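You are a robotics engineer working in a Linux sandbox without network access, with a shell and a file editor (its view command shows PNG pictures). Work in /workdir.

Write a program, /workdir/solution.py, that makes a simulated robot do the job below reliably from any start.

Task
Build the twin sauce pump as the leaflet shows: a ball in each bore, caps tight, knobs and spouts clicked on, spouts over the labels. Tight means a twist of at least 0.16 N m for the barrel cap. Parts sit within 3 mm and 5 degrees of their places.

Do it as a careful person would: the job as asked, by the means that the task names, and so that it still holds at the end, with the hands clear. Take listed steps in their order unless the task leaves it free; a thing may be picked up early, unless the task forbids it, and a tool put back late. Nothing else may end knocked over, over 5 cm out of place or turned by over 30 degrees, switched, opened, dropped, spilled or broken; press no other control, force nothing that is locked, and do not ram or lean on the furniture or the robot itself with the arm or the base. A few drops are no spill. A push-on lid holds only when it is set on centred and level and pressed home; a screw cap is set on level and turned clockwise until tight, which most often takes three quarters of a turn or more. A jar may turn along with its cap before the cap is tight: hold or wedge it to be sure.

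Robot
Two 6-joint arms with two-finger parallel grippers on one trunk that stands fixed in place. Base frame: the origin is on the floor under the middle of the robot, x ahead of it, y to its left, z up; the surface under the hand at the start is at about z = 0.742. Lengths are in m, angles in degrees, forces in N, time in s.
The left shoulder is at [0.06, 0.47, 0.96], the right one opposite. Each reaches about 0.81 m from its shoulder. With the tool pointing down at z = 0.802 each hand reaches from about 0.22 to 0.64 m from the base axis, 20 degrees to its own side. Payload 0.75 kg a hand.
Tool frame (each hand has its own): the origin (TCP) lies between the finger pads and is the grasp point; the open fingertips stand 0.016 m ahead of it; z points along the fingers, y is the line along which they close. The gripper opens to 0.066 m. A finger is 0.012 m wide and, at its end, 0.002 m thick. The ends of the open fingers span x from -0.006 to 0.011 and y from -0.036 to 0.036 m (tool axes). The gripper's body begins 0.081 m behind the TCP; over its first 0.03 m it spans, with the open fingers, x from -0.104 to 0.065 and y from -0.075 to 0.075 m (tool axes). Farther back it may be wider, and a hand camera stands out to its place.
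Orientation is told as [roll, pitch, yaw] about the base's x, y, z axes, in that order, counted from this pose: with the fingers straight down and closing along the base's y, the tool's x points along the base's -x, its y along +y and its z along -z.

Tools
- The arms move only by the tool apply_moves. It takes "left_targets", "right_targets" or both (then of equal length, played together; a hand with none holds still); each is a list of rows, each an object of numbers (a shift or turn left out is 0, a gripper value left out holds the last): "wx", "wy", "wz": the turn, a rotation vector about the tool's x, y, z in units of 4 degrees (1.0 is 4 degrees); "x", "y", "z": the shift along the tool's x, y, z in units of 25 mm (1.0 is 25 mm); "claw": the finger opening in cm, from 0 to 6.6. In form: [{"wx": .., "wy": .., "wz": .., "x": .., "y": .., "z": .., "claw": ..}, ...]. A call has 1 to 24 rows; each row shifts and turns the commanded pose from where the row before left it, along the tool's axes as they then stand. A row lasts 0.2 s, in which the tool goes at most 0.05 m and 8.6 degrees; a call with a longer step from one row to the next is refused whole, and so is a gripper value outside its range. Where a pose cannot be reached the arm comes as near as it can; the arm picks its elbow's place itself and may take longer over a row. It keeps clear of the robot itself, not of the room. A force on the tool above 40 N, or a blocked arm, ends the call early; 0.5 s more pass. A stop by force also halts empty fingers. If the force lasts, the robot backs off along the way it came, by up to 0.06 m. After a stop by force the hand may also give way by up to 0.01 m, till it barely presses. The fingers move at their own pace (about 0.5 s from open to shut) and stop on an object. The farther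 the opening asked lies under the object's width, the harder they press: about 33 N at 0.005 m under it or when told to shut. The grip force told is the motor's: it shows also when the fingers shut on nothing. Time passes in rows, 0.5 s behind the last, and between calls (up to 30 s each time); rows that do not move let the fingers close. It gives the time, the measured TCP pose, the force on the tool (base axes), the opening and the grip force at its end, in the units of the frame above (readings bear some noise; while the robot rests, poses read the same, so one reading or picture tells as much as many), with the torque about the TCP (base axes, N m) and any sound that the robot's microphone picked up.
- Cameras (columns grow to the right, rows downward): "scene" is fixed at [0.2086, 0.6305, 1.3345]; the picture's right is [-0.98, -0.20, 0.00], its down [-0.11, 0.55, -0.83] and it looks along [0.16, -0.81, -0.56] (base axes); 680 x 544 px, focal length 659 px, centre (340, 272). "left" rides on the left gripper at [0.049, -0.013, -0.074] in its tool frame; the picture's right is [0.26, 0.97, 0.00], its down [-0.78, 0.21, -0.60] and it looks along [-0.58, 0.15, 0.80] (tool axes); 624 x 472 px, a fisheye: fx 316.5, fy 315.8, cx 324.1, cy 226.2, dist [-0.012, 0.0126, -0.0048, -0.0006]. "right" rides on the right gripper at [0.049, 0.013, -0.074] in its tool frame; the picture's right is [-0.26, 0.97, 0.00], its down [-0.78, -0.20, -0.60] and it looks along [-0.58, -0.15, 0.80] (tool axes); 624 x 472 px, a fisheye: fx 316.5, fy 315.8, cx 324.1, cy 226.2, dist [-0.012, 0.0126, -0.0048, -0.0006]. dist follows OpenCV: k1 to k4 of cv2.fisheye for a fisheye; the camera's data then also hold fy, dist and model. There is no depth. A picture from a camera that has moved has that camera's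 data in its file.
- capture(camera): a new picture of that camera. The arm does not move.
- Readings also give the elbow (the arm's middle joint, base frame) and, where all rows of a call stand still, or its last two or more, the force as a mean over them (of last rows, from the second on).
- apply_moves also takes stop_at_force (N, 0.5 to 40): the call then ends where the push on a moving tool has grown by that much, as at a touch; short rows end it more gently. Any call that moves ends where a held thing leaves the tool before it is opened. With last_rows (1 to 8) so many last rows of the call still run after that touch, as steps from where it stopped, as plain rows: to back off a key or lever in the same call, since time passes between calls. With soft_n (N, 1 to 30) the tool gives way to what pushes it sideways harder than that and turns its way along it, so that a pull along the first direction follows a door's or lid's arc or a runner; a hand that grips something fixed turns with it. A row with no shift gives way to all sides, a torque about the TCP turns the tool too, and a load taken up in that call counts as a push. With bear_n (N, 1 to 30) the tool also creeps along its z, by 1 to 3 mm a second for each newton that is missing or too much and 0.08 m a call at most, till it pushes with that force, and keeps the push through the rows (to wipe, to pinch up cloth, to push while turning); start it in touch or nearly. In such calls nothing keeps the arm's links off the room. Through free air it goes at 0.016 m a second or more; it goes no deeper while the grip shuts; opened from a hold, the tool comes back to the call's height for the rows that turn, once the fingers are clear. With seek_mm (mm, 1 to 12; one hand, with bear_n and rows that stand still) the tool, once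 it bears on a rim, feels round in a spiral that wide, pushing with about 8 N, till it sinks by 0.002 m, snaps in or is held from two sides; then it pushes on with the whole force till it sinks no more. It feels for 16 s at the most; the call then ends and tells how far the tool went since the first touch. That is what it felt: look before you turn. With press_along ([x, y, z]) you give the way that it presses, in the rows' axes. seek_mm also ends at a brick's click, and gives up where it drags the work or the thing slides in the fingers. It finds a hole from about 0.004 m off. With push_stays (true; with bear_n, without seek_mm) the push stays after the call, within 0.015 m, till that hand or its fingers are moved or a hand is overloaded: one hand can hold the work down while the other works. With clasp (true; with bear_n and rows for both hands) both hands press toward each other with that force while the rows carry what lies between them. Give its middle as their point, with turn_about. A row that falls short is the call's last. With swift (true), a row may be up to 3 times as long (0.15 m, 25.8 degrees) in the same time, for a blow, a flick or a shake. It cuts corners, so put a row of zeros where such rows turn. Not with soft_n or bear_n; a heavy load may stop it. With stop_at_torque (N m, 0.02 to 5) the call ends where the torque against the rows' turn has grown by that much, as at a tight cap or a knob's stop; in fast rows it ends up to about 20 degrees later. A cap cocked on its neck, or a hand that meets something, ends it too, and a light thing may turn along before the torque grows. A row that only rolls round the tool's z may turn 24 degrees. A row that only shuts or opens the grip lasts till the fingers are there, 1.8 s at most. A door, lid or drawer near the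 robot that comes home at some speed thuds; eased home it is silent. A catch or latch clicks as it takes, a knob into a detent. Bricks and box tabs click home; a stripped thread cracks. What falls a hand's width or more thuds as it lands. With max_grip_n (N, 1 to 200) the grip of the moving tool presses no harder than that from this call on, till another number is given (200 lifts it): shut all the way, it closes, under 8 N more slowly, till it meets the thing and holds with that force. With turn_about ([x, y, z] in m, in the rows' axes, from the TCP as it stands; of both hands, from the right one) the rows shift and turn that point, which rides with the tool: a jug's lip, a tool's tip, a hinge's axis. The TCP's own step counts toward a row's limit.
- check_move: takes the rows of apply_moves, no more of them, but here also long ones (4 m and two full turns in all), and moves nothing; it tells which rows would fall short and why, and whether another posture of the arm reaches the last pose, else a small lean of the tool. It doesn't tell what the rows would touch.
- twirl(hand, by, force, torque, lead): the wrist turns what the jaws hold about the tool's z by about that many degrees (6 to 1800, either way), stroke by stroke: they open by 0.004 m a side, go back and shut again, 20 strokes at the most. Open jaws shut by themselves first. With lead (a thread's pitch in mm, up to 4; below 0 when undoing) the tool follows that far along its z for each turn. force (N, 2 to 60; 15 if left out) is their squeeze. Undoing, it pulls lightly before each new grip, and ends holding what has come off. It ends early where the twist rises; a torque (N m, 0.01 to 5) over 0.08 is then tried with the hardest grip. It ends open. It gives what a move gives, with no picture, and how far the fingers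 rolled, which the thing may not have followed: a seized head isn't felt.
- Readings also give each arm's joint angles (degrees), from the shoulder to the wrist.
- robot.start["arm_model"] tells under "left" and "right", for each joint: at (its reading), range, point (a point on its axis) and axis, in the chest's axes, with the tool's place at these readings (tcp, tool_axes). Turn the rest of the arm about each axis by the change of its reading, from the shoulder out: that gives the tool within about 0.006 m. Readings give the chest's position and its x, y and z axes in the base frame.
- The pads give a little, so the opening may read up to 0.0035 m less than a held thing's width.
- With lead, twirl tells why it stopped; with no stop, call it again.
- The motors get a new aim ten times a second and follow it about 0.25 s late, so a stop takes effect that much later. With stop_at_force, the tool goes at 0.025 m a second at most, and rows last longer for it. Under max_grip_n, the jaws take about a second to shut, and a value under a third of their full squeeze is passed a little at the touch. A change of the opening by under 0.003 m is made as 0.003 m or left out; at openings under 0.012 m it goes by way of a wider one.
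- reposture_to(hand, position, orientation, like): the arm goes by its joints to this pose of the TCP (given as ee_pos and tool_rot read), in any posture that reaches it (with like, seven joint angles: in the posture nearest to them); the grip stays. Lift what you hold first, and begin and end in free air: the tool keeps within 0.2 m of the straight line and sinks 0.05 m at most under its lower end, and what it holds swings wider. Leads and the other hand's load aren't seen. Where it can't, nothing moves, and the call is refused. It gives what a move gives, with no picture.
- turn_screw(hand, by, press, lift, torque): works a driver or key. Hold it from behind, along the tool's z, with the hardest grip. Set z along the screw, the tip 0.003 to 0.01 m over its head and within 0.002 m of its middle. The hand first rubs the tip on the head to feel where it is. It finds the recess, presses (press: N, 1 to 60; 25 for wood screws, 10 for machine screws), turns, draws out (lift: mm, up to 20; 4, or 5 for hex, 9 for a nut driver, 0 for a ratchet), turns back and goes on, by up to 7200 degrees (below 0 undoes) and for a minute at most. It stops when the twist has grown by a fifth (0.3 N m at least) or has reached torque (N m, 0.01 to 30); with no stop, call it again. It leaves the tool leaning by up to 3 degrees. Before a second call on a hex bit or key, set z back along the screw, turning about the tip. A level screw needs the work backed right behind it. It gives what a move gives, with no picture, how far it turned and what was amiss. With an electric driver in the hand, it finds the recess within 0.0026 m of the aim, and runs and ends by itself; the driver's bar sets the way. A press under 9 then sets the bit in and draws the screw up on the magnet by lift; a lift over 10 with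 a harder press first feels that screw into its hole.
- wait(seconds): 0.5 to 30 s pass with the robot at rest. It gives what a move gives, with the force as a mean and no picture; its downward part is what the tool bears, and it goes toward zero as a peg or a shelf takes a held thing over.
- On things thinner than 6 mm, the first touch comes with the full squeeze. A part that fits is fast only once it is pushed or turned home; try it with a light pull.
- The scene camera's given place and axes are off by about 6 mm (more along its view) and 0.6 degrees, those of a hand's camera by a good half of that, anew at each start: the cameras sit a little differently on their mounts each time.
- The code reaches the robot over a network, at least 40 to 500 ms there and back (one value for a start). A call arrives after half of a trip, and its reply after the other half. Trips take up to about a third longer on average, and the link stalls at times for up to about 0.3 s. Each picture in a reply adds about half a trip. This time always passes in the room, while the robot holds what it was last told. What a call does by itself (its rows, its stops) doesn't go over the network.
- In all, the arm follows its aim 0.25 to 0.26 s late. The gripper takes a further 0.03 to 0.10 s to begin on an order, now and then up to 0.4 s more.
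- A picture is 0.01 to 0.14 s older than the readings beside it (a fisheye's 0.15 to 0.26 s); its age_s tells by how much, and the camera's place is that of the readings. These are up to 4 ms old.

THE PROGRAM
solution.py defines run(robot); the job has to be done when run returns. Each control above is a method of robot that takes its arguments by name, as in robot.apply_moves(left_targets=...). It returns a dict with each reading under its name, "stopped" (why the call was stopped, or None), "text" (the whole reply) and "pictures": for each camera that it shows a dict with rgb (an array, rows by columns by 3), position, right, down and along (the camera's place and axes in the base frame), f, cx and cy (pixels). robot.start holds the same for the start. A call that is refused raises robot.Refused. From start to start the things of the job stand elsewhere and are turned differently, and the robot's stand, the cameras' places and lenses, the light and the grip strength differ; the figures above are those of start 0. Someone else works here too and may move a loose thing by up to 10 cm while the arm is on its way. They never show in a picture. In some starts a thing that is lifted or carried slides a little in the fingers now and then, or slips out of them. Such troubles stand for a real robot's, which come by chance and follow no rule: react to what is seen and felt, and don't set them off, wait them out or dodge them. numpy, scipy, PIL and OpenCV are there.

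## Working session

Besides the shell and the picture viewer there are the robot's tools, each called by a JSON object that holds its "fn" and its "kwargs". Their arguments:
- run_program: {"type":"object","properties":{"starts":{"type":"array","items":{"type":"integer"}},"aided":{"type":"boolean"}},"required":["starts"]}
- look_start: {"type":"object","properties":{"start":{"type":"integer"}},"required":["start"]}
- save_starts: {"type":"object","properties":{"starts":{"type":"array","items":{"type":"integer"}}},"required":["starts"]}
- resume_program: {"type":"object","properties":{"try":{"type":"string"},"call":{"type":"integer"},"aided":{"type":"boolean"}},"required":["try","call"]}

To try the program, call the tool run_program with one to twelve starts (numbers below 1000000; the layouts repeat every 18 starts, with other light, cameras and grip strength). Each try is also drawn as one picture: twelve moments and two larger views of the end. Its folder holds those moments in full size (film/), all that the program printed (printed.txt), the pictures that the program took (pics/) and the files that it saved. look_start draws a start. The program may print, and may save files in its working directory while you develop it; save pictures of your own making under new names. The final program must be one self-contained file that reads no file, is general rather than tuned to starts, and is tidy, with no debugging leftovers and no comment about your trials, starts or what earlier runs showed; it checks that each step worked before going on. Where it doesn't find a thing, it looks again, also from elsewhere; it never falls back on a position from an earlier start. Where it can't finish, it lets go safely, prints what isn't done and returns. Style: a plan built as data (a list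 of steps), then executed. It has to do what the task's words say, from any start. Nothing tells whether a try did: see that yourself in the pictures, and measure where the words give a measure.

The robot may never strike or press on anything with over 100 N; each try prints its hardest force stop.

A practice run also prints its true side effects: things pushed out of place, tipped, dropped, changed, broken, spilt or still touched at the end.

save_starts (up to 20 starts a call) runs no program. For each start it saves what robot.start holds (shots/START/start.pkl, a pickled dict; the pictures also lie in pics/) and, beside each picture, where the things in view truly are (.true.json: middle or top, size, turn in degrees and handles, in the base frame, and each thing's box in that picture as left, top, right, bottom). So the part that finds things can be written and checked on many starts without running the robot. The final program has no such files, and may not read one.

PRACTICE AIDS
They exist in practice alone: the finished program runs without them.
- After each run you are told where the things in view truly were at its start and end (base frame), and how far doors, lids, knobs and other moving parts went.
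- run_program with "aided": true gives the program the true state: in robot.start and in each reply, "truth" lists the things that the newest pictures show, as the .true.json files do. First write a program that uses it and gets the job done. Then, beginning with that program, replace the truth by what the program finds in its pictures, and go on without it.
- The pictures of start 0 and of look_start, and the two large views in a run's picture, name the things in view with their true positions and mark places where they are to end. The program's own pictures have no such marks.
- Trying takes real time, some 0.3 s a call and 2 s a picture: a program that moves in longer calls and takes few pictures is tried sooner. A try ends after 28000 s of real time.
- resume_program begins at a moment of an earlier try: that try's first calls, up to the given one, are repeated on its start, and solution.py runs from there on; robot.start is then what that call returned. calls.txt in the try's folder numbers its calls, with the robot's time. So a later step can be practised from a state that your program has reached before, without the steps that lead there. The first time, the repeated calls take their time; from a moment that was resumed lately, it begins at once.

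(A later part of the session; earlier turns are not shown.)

```bash
cd /workdir && ls -la . src dev runs && cat build.py && wc -l src/*.py
```

```text
.:
total 84
drwxr-xr-x  9 agent agent  4096 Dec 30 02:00 .
drwxr-xr-x 22 root  root   4096 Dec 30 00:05 ..
-rw-r--r--  1 agent agent   251 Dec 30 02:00 build.py
drwxr-xr-x  2 agent agent  4096 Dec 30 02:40 dev
drwxr-xr-x  2 agent agent  4096 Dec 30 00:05 pics
drwxr-xr-x 16 agent agent  4096 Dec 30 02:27 runs
drwxr-xr-x 20 agent agent  4096 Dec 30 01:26 shots
-rw-r--r--  1 agent agent 40148 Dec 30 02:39 solution.py
drwxr-xr-x  2 agent agent  4096 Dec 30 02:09 src
drwxr-xr-x  3 agent agent  4096 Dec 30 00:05 start0
drwxr-xr-x  2 agent agent  4096 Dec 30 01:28 tmp

dev:
total 448
drwxr-xr-x 2 agent agent   4096 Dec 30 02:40 .
drwxr-xr-x 9 agent agent   4096 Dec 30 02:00 ..
-rw-r--r-- 1 agent agent   2648 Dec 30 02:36 E007.pkl
-rw-r--r-- 1 agent agent   1163 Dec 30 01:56 M.pkl
-rw-r--r-- 1 agent agent    608 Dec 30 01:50 P.pkl
-rw-r--r-- 1 agent agent    568 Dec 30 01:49 P0.pkl
-rw-r--r-- 1 agent agent 219873 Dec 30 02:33 S.pkl
-rw-r--r-- 1 agent agent    922 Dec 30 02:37 SP.pkl
-rw-r--r-- 1 agent agent   2136 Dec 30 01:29 base.py
-rw-r--r-- 1 agent agent   1530 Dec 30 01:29 e1.py
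-rw-r--r-- 1 agent agent   2093 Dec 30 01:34 e2.py
-rw-r--r-- 1 agent agent   1900 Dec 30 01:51 e3.py
-rw-r--r-- 1 agent agent   5690 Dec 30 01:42 fit0.py
-rw-r--r-- 1 agent agent   1128 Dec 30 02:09 hook.py
-rw-r--r-- 1 agent agent   1063 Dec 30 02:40 lay.py
-rw-r--r-- 1 agent agent   3557 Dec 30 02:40 lg.py
-rw-r--r-- 1 agent agent   2398 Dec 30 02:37 pf.py
-rw-r--r-- 1 agent agent  40148 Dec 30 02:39 sol.py
-rw-r--r-- 1 agent agent    867 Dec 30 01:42 t1.py
-rw-r--r-- 1 agent agent   2793 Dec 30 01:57 t10.py
-rw-r--r-- 1 agent agent   1525 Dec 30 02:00 t11.py
-rw-r--r-- 1 agent agent    519 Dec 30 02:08 t12.py
-rw-r--r-- 1 agent agent    457 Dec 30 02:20 t13.py
-rw-r--r-- 1 agent agent    848 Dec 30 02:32 t14.py
-rw-r--r-- 1 agent agent    598 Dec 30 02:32 t15.py
-rw-r--r-- 1 agent agent   1499 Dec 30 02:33 t16.py
-rw-r--r-- 1 agent agent   1577 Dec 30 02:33 t17.py
-rw-r--r-- 1 agent agent    601 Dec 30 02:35 t18.py
-rw-r--r-- 1 agent agent   1625 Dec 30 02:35 t19.py
-rw-r--r-- 1 agent agent   1230 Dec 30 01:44 t2.py
-rw-r--r-- 1 agent agent   1137 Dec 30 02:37 t20.py
-rw-r--r-- 1 agent agent   2109 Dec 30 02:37 t21.py
-rw-r--r-- 1 agent agent    507 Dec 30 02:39 t22.py
-rw-r--r-- 1 agent agent    242 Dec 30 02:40 t23.py
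-rw-r--r-- 1 agent agent   1240 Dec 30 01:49 t2b.py
-rw-r--r-- 1 agent agent   2353 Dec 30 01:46 t3.py
-rw-r--r-- 1 agent agent   2106 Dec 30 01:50 t4.py
-rw-r--r-- 1 agent agent   1680 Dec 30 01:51 t5.py
-rw-r--r-- 1 agent agent   1147 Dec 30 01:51 t6.py
-rw-r--r-- 1 agent agent   1002 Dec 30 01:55 t7.py
-rw-r--r-- 1 agent agent   2187 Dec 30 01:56 t8.py
-rw-r--r-- 1 agent agent    737 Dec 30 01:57 t9.py
-rw-r--r-- 1 agent agent   5142 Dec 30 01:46 ut.py
-rw-r--r-- 1 agent agent    271 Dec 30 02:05 v1.py
-rw-r--r-- 1 agent agent    586 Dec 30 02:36 v2.py
-rw-r--r-- 1 agent agent   4857 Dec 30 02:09 x1.py
-rw-r--r-- 1 agent agent    690 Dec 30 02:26 x2.py

runs:
total 64
drwxr-xr-x 16 agent agent 4096 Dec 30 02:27 .
drwxr-xr-x  9 agent agent 4096 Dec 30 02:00 ..
drwxr-xr-x  3 agent agent 4096 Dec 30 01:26 002_start1
drwxr-xr-x  4 agent agent 4096 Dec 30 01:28 003_start0
drwxr-xr-x  4 agent agent 4096 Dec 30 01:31 004_start0
drwxr-xr-x  4 agent agent 4096 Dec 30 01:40 005_start1
drwxr-xr-x  4 agent agent 4096 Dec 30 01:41 005_start10
drwxr-xr-x  4 agent agent 4096 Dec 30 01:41 005_start2
drwxr-xr-x  4 agent agent 4096 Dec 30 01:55 006_start0
drwxr-xr-x  4 agent agent 4096 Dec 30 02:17 007_start0
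drwxr-xr-x  4 agent agent 4096 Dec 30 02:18 007_start5
drwxr-xr-x  4 agent agent 4096 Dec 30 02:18 007_start9
drwxr-xr-x  4 agent agent 4096 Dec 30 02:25 008_start0
drwxr-xr-x  4 agent agent 4096 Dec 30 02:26 008_start5
drwxr-xr-x  4 agent agent 4096 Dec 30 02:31 009_start0
drwxr-xr-x  4 agent agent 4096 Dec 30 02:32 009_start5

src:
total 56
drwxr-xr-x 2 agent agent  4096 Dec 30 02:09 .
drwxr-xr-x 9 agent agent  4096 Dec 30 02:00 ..
-rw-r--r-- 1 agent agent  2383 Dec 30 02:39 a_geometry.py
-rw-r--r-- 1 agent agent  5033 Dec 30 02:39 b_shapes.py
-rw-r--r-- 1 agent agent  3979 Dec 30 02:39 c_models.py
-rw-r--r-- 1 agent agent 12795 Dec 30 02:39 d_vision.py
-rw-r--r-- 1 agent agent 12180 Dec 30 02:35 e_arm.py
-rw-r--r-- 1 agent agent  3778 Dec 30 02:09 f_room.py
import sys,glob
parts=[open(f).read() for f in sorted(glob.glob('/workdir/src/*.py'))]
open('/workdir/dev/sol.py','w').write(''.join(parts))
open('/workdir/solution.py','w').write(''.join(parts+[open('/workdir/dev/'+a).read() for a in sys.argv[1:]]))
   86 src/a_geometry.py
  100 src/b_shapes.py
   74 src/c_models.py
  237 src/d_vision.py
  241 src/e_arm.py
   68 src/f_room.py
  806 total
```

```bash
cd /workdir && cat src/a_geometry.py src/b_shapes.py src/c_models.py
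```

```text
"""Builds the twin sauce pump with two soft arms and their hand cameras.

All work is planned in the station frame: its origin lies on the mat under the middle of the pump's
plate, x points from the labels to the barrels and y to the ketchup side. Each arm is calibrated
against the pump by its own camera. Lengths are in m, angles in radians unless they are named.
"""
from dataclasses import dataclass
from functools import cached_property

import cv2
import numpy as np
from scipy.optimize import least_squares
from scipy.spatial.transform import Rotation

MM = 0.001
DEG = np.pi / 180
X, Y, Z = np.eye(3)


class Trouble(Exception):
    """A step did not go as planned."""


# ---------------------------------------------------------------------------------------------
# Poses (4 x 4 matrices)
# ---------------------------------------------------------------------------------------------

def unit(v):
    return v / (np.linalg.norm(v, axis=-1, keepdims=True) + 1e-12)


def turn(vector):
    """The rotation matrix of a rotation vector."""
    return cv2.Rodrigues(np.asarray(vector, float))[0]


def pose(place=(0, 0, 0), axes=np.eye(3)):
    frame = np.eye(4)
    frame[:3, :3], frame[:3, 3] = axes, place
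    return frame


def spun(vector):
    return pose(axes=turn(vector))


def inverse(frame):
    return pose(-frame[:3, :3].T @ frame[:3, 3], frame[:3, :3].T)


def placed(frame, points):
    return np.asarray(points, float) @ frame[:3, :3].T + frame[:3, 3]


def nudge(step):
    """The pose of a shift and a rotation vector."""
    return pose(step[:3], turn(step[3:]))


def between(start, end):
    """The step for which start @ nudge(step) is end."""
    change = inverse(start) @ end
    return np.r_[change[:3, 3], Rotation.from_matrix(change[:3, :3]).as_rotvec()]


def raised(frame, height):
    return pose(height * Z) @ frame


def angle(a, b):
    return np.arccos(np.clip(unit(a) @ unit(b), -1, 1))


def wrapped(angles):
    return (angles + np.pi) % (2 * np.pi) - np.pi


def aligning(a, b):
    """The smallest rotation that takes direction a to direction b."""
    return turn(unit(np.cross(a, b)) * angle(a, b))


def pointing(place, heading, lean=0.0, roll=0.0):
    """A tool pose: fingers down, leaning toward the heading, rolled about their own length."""
    return pose(place, turn(heading * Z) @ turn((np.pi - lean) * Y) @ turn(roll * Z))


# ---------------------------------------------------------------------------------------------
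# Shapes
# ---------------------------------------------------------------------------------------------

def along(a, b, spacing):
    count = max(2, int(np.linalg.norm(b - a) / spacing))
    shares = (np.arange(count) + 0.5) / count
    return a + shares[:, None] * (b - a), np.tile(unit(b - a), (count, 1))


def around(centre, axis, radius, spacing):
    u = unit(np.cross(axis, X if abs(axis[0]) < 0.9 else Y))
    v = np.cross(axis, u)
    angles = np.linspace(0, 2 * np.pi, max(12, int(2 * np.pi * radius / spacing)), endpoint=False)
    cos, sin = np.cos(angles)[:, None], np.sin(angles)[:, None]
    return centre + radius * (cos * u + sin * v), cos * v - sin * u


class Shape:
    """The edges and solids of a thing in its own frame, given in mm.

    rings: level circles (x, y, z, radius); lines: pairs of ends; tubes: solid cylinders (end, end,
    radius); cores: cylinders that hide what is behind them but show no edge.
    """

    def __init__(self, rings=(), lines=(), tubes=(), cores=(), spacing=2.0):
        self.spacing = spacing * MM
        self.edges = [around(np.array(ring[:3]) * MM, Z, ring[3] * MM, self.spacing) for ring in rings]
        self.edges += [along(np.array(a) * MM, np.array(b) * MM, self.spacing) for a, b in lines]
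        self.tubes = [(np.array(a) * MM, np.array(b) * MM, r * MM) for a, b, r in tubes]
        self.solids = self.tubes + [(np.array(a) * MM, np.array(b) * MM, r * MM) for a, b, r in cores]
        self.skin = np.vstack([around(centre, unit(b - a), radius, 8 * MM)[0] for a, b, radius in self.solids
                               for centre in np.linspace(a, b, int(np.linalg.norm(b - a) / 0.015) + 2)])
        self.middle = (self.skin.min(0) + self.skin.max(0)) / 2
        self.span = np.linalg.norm(self.skin - self.middle, axis=1).max()

    def outline(self, eye):
        """Points on the edges seen from the eye, and the edges' directions there."""
        edges = list(self.edges)
        for a, b, radius in self.tubes:
            axis = unit(b - a)
            offset = eye - a - axis * ((eye - a) @ axis)
            cos = radius / np.linalg.norm(offset)
            if cos < 0.95:
                for side in (-1, 1):
                    out = cos * unit(offset) + side * np.sqrt(1 - cos ** 2) * np.cross(axis, unit(offset))
                    edges.append(along(a + radius * out, b + radius * out, self.spacing))
        points, tangents = (np.vstack(column) for column in zip(*edges))
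        seen = ~self.hides(points, eye, -0.5 * MM)
        return points[seen], tangents[seen]

    def patches(self, eye):
        """Points that are seen on the thing, and points that are seen just beside it."""
        sight = unit(self.middle - eye)
        u = unit(np.cross(sight, [0.6, 0.8, 0]))
        ticks = np.linspace(-1, 1, 19) * (self.span + 5 * MM)
        points = self.middle + (ticks[:, None, None] * u + ticks[:, None] * np.cross(sight, u)).reshape(-1, 3)
        behind = eye + 2 * (points - eye)
        on, fringe, near = (self.hides(behind, eye, margin * MM) for margin in (-0.5, 1, 5))
        return points[on], points[near & ~fringe]

    def posts(self, frame):
        """Upright cylinders (x, y, radius, top) that cover the thing."""
        posts = []
        for a, b, radius in self.solids:
            a, b = placed(frame, [a, b])
            slant = np.hypot(*(b - a)[:2])
            rise = radius * slant / np.linalg.norm(b - a)
            centres = np.linspace(a, b, int(slant / radius) + 2) if slant > 2 * MM else [max(a, b, key=lambda c: c[2])]
            posts += [(*centre[:2], radius, centre[2] + rise) for centre in centres]
        return posts

    def hides(self, points, eye, margin):
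        """Which of the points lie behind a solid that is grown by the margin."""
        hidden = np.zeros(len(points), bool)
        sight = eye - points
        for a, b, radius in self.solids:
            axis, length = unit(b - a), np.linalg.norm(b - a)
            height, climb = (points - a) @ axis, sight @ axis + 1e-12
            start, run = points - a - height[:, None] * axis, sight - climb[:, None] * axis
            square, mixed = (run ** 2).sum(1) + 1e-12, (start * run).sum(1)
            root = mixed ** 2 - square * ((start ** 2).sum(1) - (radius + margin) ** 2)
            half = np.sqrt(np.maximum(root, 0))
            low, high = (-margin - height) / climb, (length + margin - height) / climb
            enter = np.maximum(np.maximum((-mixed - half) / square, np.minimum(low, high)), 0)
            leave = np.minimum(np.minimum((-mixed + half) / square, np.maximum(low, high)), 1)
            hidden |= (root > 0) & (leave > enter)
        return hidden


def post(bottom, top, radius, x=0, y=0):
    return (x, y, bottom), (x, y, top), radius


def rectangle(x0, x1, y0, y1, z):
    corners = [(x0, y0, z), (x1, y0, z), (x1, y1, z), (x0, y1, z)]
    return list(zip(corners, corners[1:] + corners[:1]))


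TABLE_HEIGHT = 0.742
PLATE_TOP = 5.0
BARREL_X, OUTLET_X, SIDE_Y = 25.0, -21.1, 50.0
BARREL_TOP, OUTLET_TOP = 85.4, 49.2
LABEL = (-54.8, -40.0, 15.9, 84.1, 5.7)


def pump_shape():
    rings, tubes, cores = [], [], []
    lines = rectangle(-54.6, 54.6, -89.4, 89.4, PLATE_TOP)
    for side in (-1, 1):
        y = side * SIDE_Y
        lines += rectangle(*LABEL[:2], side * LABEL[2], side * LABEL[3], LABEL[4])
        rings += [(BARREL_X, y, z, r) for z, r in ((PLATE_TOP, 17.8), (BARREL_TOP, 17.3), (BARREL_TOP - 1.7, 12.8))]
        rings += [(OUTLET_X, y, z, r) for z, r in ((PLATE_TOP, 15.4), (OUTLET_TOP - 0.5, 12), (OUTLET_TOP - 0.9, 8.3))]
        tubes += [post(PLATE_TOP, BARREL_TOP - 1.5, 17.8, BARREL_X, y), post(PLATE_TOP, 34, 15.4, OUTLET_X, y),
                  post(37, OUTLET_TOP - 1, 12, OUTLET_X, y)]
        cores.append(post(33, 38, 12, OUTLET_X, y))
    return Shape(rings, lines, tubes, cores=cores, spacing=3.5)


PUMP = pump_shape()


@dataclass(frozen=True, eq=False)
class Kind:
    """A kind of part. Its frame has the origin under its middle and z up, as it is built in."""
    name: str
    look: str           # what tells it from the table: red, yellow, light, dark or shiny
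    shape: Shape
    width: float        # between the jaws
    height: float
    grip: float         # where the fingertips hold it, above its foot
    squeeze: float      # N


def kind(name, look, shape, width, height, grip, squeeze):
    return Kind(name, look, shape, width * MM, height * MM, grip * MM, squeeze)


CAP_SHAPE = Shape([(0, 0, 17, 21.8), (0, 0, 0, 22.9), (0, 0, 17, 5.5)], tubes=[post(0, 14, 22.9)], cores=[post(14, 17, 21.8)])
COLLAR_SHAPE = Shape([(0, 0, 11.5, 12.3), (0, 0, 0.3, 12.3), (0, 0, 12, 5.2)], tubes=[post(0, 11.8, 12.3)], spacing=1.5)
KNOB_SHAPE = Shape([(0, 0, 25, 12.95), (0, 0, 20.9, 16.85), (0, 0, 9.5, 16.85)], tubes=[post(9.5, 20.9, 16.85)],
                   cores=[post(20.9, 25, 12.95), post(0, 9.5, 9)])
SPOUT_SHAPE = Shape([(0, 0, 0, 16), (0, 0, 0, 12.7), (0, 0, 19.1, 16)],
                    tubes=[post(0, 19.1, 16), ((-3, 0, 33.5), (-33, 0, 37.3), 4.5), ((-36.9, 0, 35.1), (-41.3, 0, 27), 4.5)],
                    cores=[post(19.1, 23, 11), post(23, 33, 4.5), ((-33, 0, 37.3), (-36.9, 0, 35.1), 4.5)])
PLUNGER_SHAPE = Shape([(0, 0, 16, 12.5), (0, 0, 112, 4), (0, 0, 122, 2.2)],
                      tubes=[post(0, 16, 12.5), post(16, 112, 4), post(112, 121, 3)])

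# Of a ball, only the side that mirrors the room stands out; the rest mirrors the mat.
BALL = kind("ball", "shiny", Shape([(0, 0, 10.3, 5.8)], cores=[post(6.8, 13.8, 5.8)]), 15, 15, 4, 12)
SPOUT = kind("spout", "light", SPOUT_SHAPE, 32, 43, 8, 33)
PLUNGER = kind("plunger", "light", PLUNGER_SHAPE, 8, 122, 96, 33)
CAPS = {colour: kind(f"{colour} cap", colour, CAP_SHAPE, 46, 17, 6, 33) for colour in ("red", "yellow")}
SPRING = kind("spring", "shiny", Shape([(0, 0, 36, 9)], tubes=[post(0, 36, 9)]), 18, 36, 18, 12)
COLLARS = {colour: kind(f"{colour} collar", colour, COLLAR_SHAPE, 24.6, 12, 4, 20) for colour in ("red", "yellow")}
KNOB = kind("knob", "dark", KNOB_SHAPE, 33.7, 25, 12, 33)

# The finger on the tool's +y side with the jaws shut: edges that its camera sees sharply, and the
# corners of its tip, shank and root.
FINGER_EDGES = [((5.5, -0.05, 15.65), (-0.5, -0.05, 15.6)), ((-2.3, 0.16, 13.5), (-24.1, 6.24, -46.9)),
                ((0.05, 2.39, -7.2), (-15.8, 6.81, -51.1)), ((8.6, 2.44, 14.1), (15.8, 18.83, -22.3))]
FINGER_TIP = [(-1.6, 0, 15.6), (8.3, 0, 15.6), (-1.6, 1.8, 15.6), (8.3, 1.8, 15.6)]
FINGER_SHANK = [(-17.8, 4.5, -29.5), (19, 4.5, -29.5), (-17.8, 18, -29.5), (17.2, 22.1, -29.5)]
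FINGER_ROOT = [(-27, 7, -55), (29, 7, -55), (-27, 27, -55), (29, 28, -55), (25, 27, -40), (25, 5.5, -40),
               (-25, 7, -81), (24, 7, -81), (-25, 28, -81), (24, 28, -81)]
PAD = np.array([3.3, 0, 15.6]) * MM
WIDEST = 66 * MM


def finger(points, opening, side):
    return (np.array(points) * MM + opening / 2 * Y) * [1, side, 1]
```

```bash
cd /workdir && cat src/d_vision.py
```

```text
# ---------------------------------------------------------------------------------------------
# Pictures and the fitting of shapes to them
# ---------------------------------------------------------------------------------------------

class View:
    """A picture of a hand's fisheye camera, with the camera's pose in the station frame."""

    def __init__(self, picture, tool, mount, opening, joints=None):
        self.picture, self.joints = picture, joints
        self.rgb = np.ascontiguousarray(picture["rgb"])
        self.focal = np.array([picture["f"], picture["fy"]])
        self.centre = np.array([picture["cx"], picture["cy"]])
        self.lens = np.r_[np.asarray(picture["dist"])[::-1], 1]
        self.opening = opening
        self.locate(tool, mount)

    def locate(self, tool, mount):
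        self.tool, self.camera = tool, tool @ mount
        self.eye = self.camera[:3, 3]
        clear = np.zeros(self.rgb.shape[:2], np.uint8)
        cv2.circle(clear, tuple(int(c) for c in self.centre), int(0.98 * self.focal[0]), 1, -1)
        for side in (-1, 1):
            for corners in (FINGER_TIP + FINGER_SHANK, FINGER_SHANK + FINGER_ROOT):
                corners = finger(corners, self.opening, side)
                self.paint(clear, placed(tool, corners), 0)
        self.clear = cv2.erode(clear, np.ones((7, 7)), borderValue=0) > 0

    @cached_property
    def smooth(self):
        return blurred(self.rgb.astype(np.float32) / 255, 0.8)

    @cached_property
    def grain(self):
        """The edges as vectors at twice their angle, spread over about 1.5 mm."""
        across, down = (cv2.Sobel(np.sqrt(self.smooth + 0.02), -1, *order) / 8 for order in ((1, 0), (0, 1)))
        field = np.dstack([(across ** 2 - down ** 2).sum(2), (2 * across * down).sum(2)])
        field /= (across ** 2 + down ** 2).sum(2, keepdims=True) + 0.012 ** 2
        spread = np.clip(1.3 * MM * self.focal[0] / self.eye[2], 1, 3)
        return blurred(field, spread) * np.float32(np.hypot(1, spread / 2))

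    @cached_property
    def looks(self):
        """For each look of a part, how much each pixel has it."""
        red, yellow = colours(self.rgb)
        grey = self.smooth.mean(2)
        small = cv2.resize(self.rgb, None, fx=0.25, fy=0.25, interpolation=cv2.INTER_AREA).mean(2).astype(np.uint8)
        reach = int(np.clip(0.012 * self.focal[0] / self.eye[2], 8, 30))
        ground = cv2.resize(cv2.medianBlur(small, 2 * reach + 1), grey.shape[::-1]).astype(np.float32) / 255 + 0.02
        plain = ~(red | yellow)
        detail = np.abs(grey - cv2.medianBlur(grey, 5)) + 0.5 * np.abs(grey - blurred(grey, 1.5))
        looks = {"red": red, "yellow": yellow, "light": plain * np.clip((grey / ground - 1.1) / 0.4, 0, 1),
                 "dark": plain * np.clip((0.95 - grey / ground) / 0.25, 0, 1),
                 "shiny": np.clip((blurred(detail, 1.2) / np.sqrt(ground) - 0.008) / 0.03, 0, 1)}
        return {name: blurred(look.astype(np.float32), 0.8) for name, look in looks.items()}

    def paint(self, mask, corners, value):
        """Fills the picture of the convex body with these corners."""
        shares = np.linspace(0, 1, 9)[:, None, None, None]
        pixels = self.project(shares * corners[:, None] + (1 - shares) * corners[None]).reshape(-1, 2)
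        cv2.fillConvexPoly(mask, cv2.convexHull(np.round(pixels).astype(np.int32)), value)

    def project(self, points):
        local = (np.asarray(points) - self.eye) @ self.camera[:3, :3]
        radius = np.hypot(local[..., 0], local[..., 1]) + 1e-12
        off_axis = np.minimum(np.arctan2(radius, local[..., 2]), 1.5)
        bent = off_axis * np.polyval(self.lens, off_axis ** 2)
        return local[..., :2] * (bent / radius)[..., None] * self.focal + self.centre

    def rays(self, pixels):
        flat = (np.asarray(pixels, float) - self.centre) / self.focal
        bent = np.linalg.norm(flat, axis=-1, keepdims=True)
        off_axis = bent
        for _ in range(4):
            off_axis = bent / np.polyval(self.lens, off_axis ** 2)
        return np.concatenate([unit(flat) * np.sin(off_axis), np.cos(off_axis)], -1) @ self.camera[:3, :3].T

    def shows(self, pixels):
        """Which pixels lie in the picture and beside the fingers."""
        height, width = self.clear.shape
        index = np.clip(np.round(pixels).astype(int), 0, [width - 1, height - 1])
        return self.clear[index[..., 1], index[..., 0]]

    def edges(self, pixels, normals, reach):
        """How far along each normal the nearest strong edge lies (pixels), and its strength."""
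        steps = np.arange(-reach - 1, reach + 1.01, 0.5)
        line = pixels[:, None] + steps[:, None] * normals[:, None]
        sideways = (normals[:, ::-1] * [-1, 1])[:, None]
        profile = sum(sample(self.smooth, line + shift * sideways) for shift in (-1.5, 0, 1.5)) / 3
        slope = np.linalg.norm(profile[:, 2:] - profile[:, :-2], axis=2)
        slope /= np.sqrt(profile[:, 1:-1].mean(2) + 0.05)
        inner = slope[:, 1:-1]
        peaks = (inner >= slope[:, :-2]) & (inner > slope[:, 2:])
        merit = np.sqrt(inner) * peaks * np.exp(-(steps[2:-2] / reach) ** 2)
        best, rows = merit.argmax(1), np.arange(len(pixels))
        before, top, after = (slope[rows, best + k] for k in range(3))
        offset = steps[best + 2] + 0.25 * (before - after) / np.minimum(before - 2 * top + after, -1e-9)
        return np.clip(offset, -reach, reach), top * peaks[rows, best]


def blurred(image, spread):
    return cv2.GaussianBlur(image, (0, 0), spread)


def sample(image, pixels):
    pixels = pixels.astype(np.float32)
    return cv2.remap(image, pixels[..., 0], pixels[..., 1], cv2.INTER_LINEAR, borderMode=cv2.BORDER_REPLICATE)


@dataclass
class Fit:
    pose: np.ndarray
    firmness: np.ndarray    # the inverse covariance of a step from the pose
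    match: float            # the share of the visible outline that lies on an edge
    count: int              # how many points of the outline are visible


def visible_outline(shape, frame, view, others):
    points, tangents = shape.outline(placed(inverse(frame), view.eye))
    world = placed(frame, points)
    seen = view.shows(view.project(world))
    for other, place in others:
        back = inverse(place)
        seen &= ~other.hides(placed(back, world), placed(back, view.eye), 0.7 * MM)
    return points[seen], tangents[seen]


def edge_errors(view, frame, points, tangents, reach):
    """The edges' offsets in pixels, their weights, and the offsets' change with a step of the pose."""
    world = placed(frame, points)
    pixels = view.project(world)
    slopes = np.stack([view.project(world + 1e-5 * axis) - pixels for axis in frame[:3, :3].T], -1) / 1e-5
    normals = unit(np.einsum("nij,nj->ni", slopes, tangents))[:, ::-1] * [-1, 1]
    offsets, strength = view.edges(pixels, normals, reach)
    pull = np.einsum("ni,nij->nj", normals, slopes)
    return offsets, np.clip((strength - 0.015) / 0.07, 0, 1), np.hstack([pull, np.cross(points, pull)])


def fit_outline(outline, guess, views, spread, reaches):
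    """Moves the guess till the outline lies on edges. The spread says how far it is likely off."""
    steps = np.diag(spread) if np.ndim(spread) == 1 else spread
    frame, prior = guess, np.linalg.inv(steps @ steps.T)
    firmness, match, count = prior, 0.0, 0
    for reach in reaches:
        visible = [(view, *outline(frame, view)) for view in views]
        found = [edge_errors(view, frame, points, tangents, reach) for view, points, tangents in visible if len(points)]
        if not found:
            return Fit(frame, prior, 0.0, 0)
        offsets, trust, slopes = (np.concatenate(column) for column in zip(*found))
        drift, step, scale = between(guess, frame), np.zeros(6), max(reach / 5, 0.45)
        for widen in (3, 2, 1, 1, 1):
            weights = trust / (1 + ((offsets - slopes @ step) / (scale * widen)) ** 2) / (2 * scale) ** 2
            firmness = prior + slopes.T @ (weights[:, None] * slopes)
            step = np.linalg.solve(firmness, slopes.T @ (weights * offsets) - prior @ drift)
        frame = frame @ nudge(step)
        match, count = np.mean((np.abs(offsets - slopes @ step) < 0.8) & (trust > 0.1)), len(offsets)
    return Fit(frame, firmness, match, count)


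def fit_shape(shape, guess, views, spread, reaches=(6, 4, 3, 2), others=()):
    return fit_outline(lambda frame, view: visible_outline(shape, frame, view, others), guess, views, spread, reaches)


def spread_of(shift_mm, turn_degrees):
    return np.r_[np.broadcast_to(shift_mm, 3) * MM, np.broadcast_to(turn_degrees, 3) * DEG]


def fit_fingers(pictures, mount):
    """Finds the open fingers, which stay in place in pictures taken from different poses."""
    blend = np.mean([picture["rgb"] for picture in pictures], axis=0).astype(np.uint8)
    view = View({**pictures[0], "rgb": blend}, pose(), mount, WIDEST)
    edges = [along(*finger(edge, WIDEST, side), 2 * MM) for edge in FINGER_EDGES for side in (-1, 1)]
    points, tangents = (np.vstack(column) for column in zip(*edges))
    grey = blurred(np.sqrt(view.smooth.mean(2)), 1.5)
    slope = np.dstack([cv2.Sobel(grey, -1, 1, 0), cv2.Sobel(grey, -1, 0, 1)])
    normals = unit(view.project(points + MM * tangents) - view.project(points))[:, ::-1] * [-1, 1]
    steps = np.arange(-11, 11.1, 1) * MM
    shifts = np.stack(np.meshgrid(steps, steps, steps), -1).reshape(-1, 3)
    merits = np.sqrt(np.abs((sample(slope, view.project(points + shifts[:, None])) * normals).sum(2))).mean(1)
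    fits = [fit_outline(lambda frame, view: (points, tangents), pose(shift), [view], spread_of(5, 0.4), (6, 4, 3, 2, 2))
            for shift in shifts[np.argsort(-merits)[:12]]]
    return max(fits, key=lambda fit: fit.match)


def colours(rgb):
    """Masks of the red and of the yellow pixels."""
    hue, saturation, value = np.moveaxis(cv2.cvtColor(rgb, cv2.COLOR_RGB2HSV), -1, 0)
    red = ((hue < 9) | (hue > 168)) & (saturation > 85) & (value > 60)
    yellow = (hue > 15) & (hue < 36) & (saturation > 85) & (value > 80)
    return red, yellow


def find_labels(view, centre, span, headings):
    """Searches round the centre for the pump's two labels; gives a merit and the pump's pose."""
    masks = [cv2.morphologyEx(mask.astype(np.uint8), cv2.MORPH_CLOSE, np.ones((5, 5))).astype(np.float32)
             for mask in colours(view.rgb)]
    cell = 2 * MM
    x, y = np.meshgrid(np.arange(-7, 8) * cell, np.arange(-48, 49) * cell, indexing="ij")
    inside = (np.abs(x) < 7.4 * MM) & (np.abs(y) > LABEL[2] * MM) & (np.abs(y) < LABEL[3] * MM)
    patterns = [(np.where(inside, 1, -0.7) * (side * y > 0) / inside.sum() * 2).astype(np.float32) for side in (1, -1)]
    xs, ys = np.arange(-span, span, cell), np.arange(-span - 0.1, span + 0.1, cell)
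    grid = np.stack(np.meshgrid(xs, ys, [0], indexing="ij"), -1)[:, :, 0]
    best = (0, None)
    for heading in headings:
        for height in (-12 * MM, 0, 12 * MM):
            plane = pose(centre + height * Z, turn(heading * Z))
            pixels = view.project(placed(plane, grid))
            red, yellow = (np.maximum(cv2.matchTemplate(sample(mask, pixels) * view.shows(pixels), pattern, cv2.TM_CCORR), 0)
                           for mask, pattern in zip(masks, patterns))
            merit = np.sqrt(red * yellow)
            i, j = np.unravel_index(merit.argmax(), merit.shape)
            if merit[i, j] > best[0]:
                middle = np.array([(LABEL[0] + LABEL[1]) / 2, 0, LABEL[4]]) * MM
                best = (merit[i, j], plane @ pose(grid[i + 7, j + 48] - middle))
    return best



def likeness(kind, frame, shifts, view):
    """How much the picture looks like the part at the pose, for each of the shifts; nan where it is hidden."""
    eye = placed(inverse(frame), view.eye)
    middle = placed(frame, kind.shape.middle)
    offsets = (view.project(middle + shifts) - view.project(middle))[:, None]
    on, beside = (view.project(placed(frame, points)) + offsets for points in kind.shape.patches(eye))
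    seen = view.shows(on)
    inside = (sample(view.looks[kind.look], on) * seen).sum(1) / (seen.sum(1) + 1e-9)
    open_beside = view.shows(beside)
    outside = (sample(view.looks[kind.look], beside) * open_beside).sum(1) / (open_beside.sum(1) + 1e-9)
    if kind.look == "shiny":
        merit = inside - outside
    else:
        points, tangents = kind.shape.outline(eye)
        pixels = view.project(placed(frame, points))
        u, v = unit(view.project(placed(frame, points + 1e-4 * tangents)) - pixels).T
        edges = (sample(view.grain, pixels + offsets) * np.c_[v ** 2 - u ** 2, -2 * u * v]).sum(2).mean(1)
        merit = np.sqrt(np.maximum(edges, 0) * np.maximum(inside - 0.6 * outside, 0))
    return np.where(seen.mean(1) > 0.7, merit, np.nan)
```

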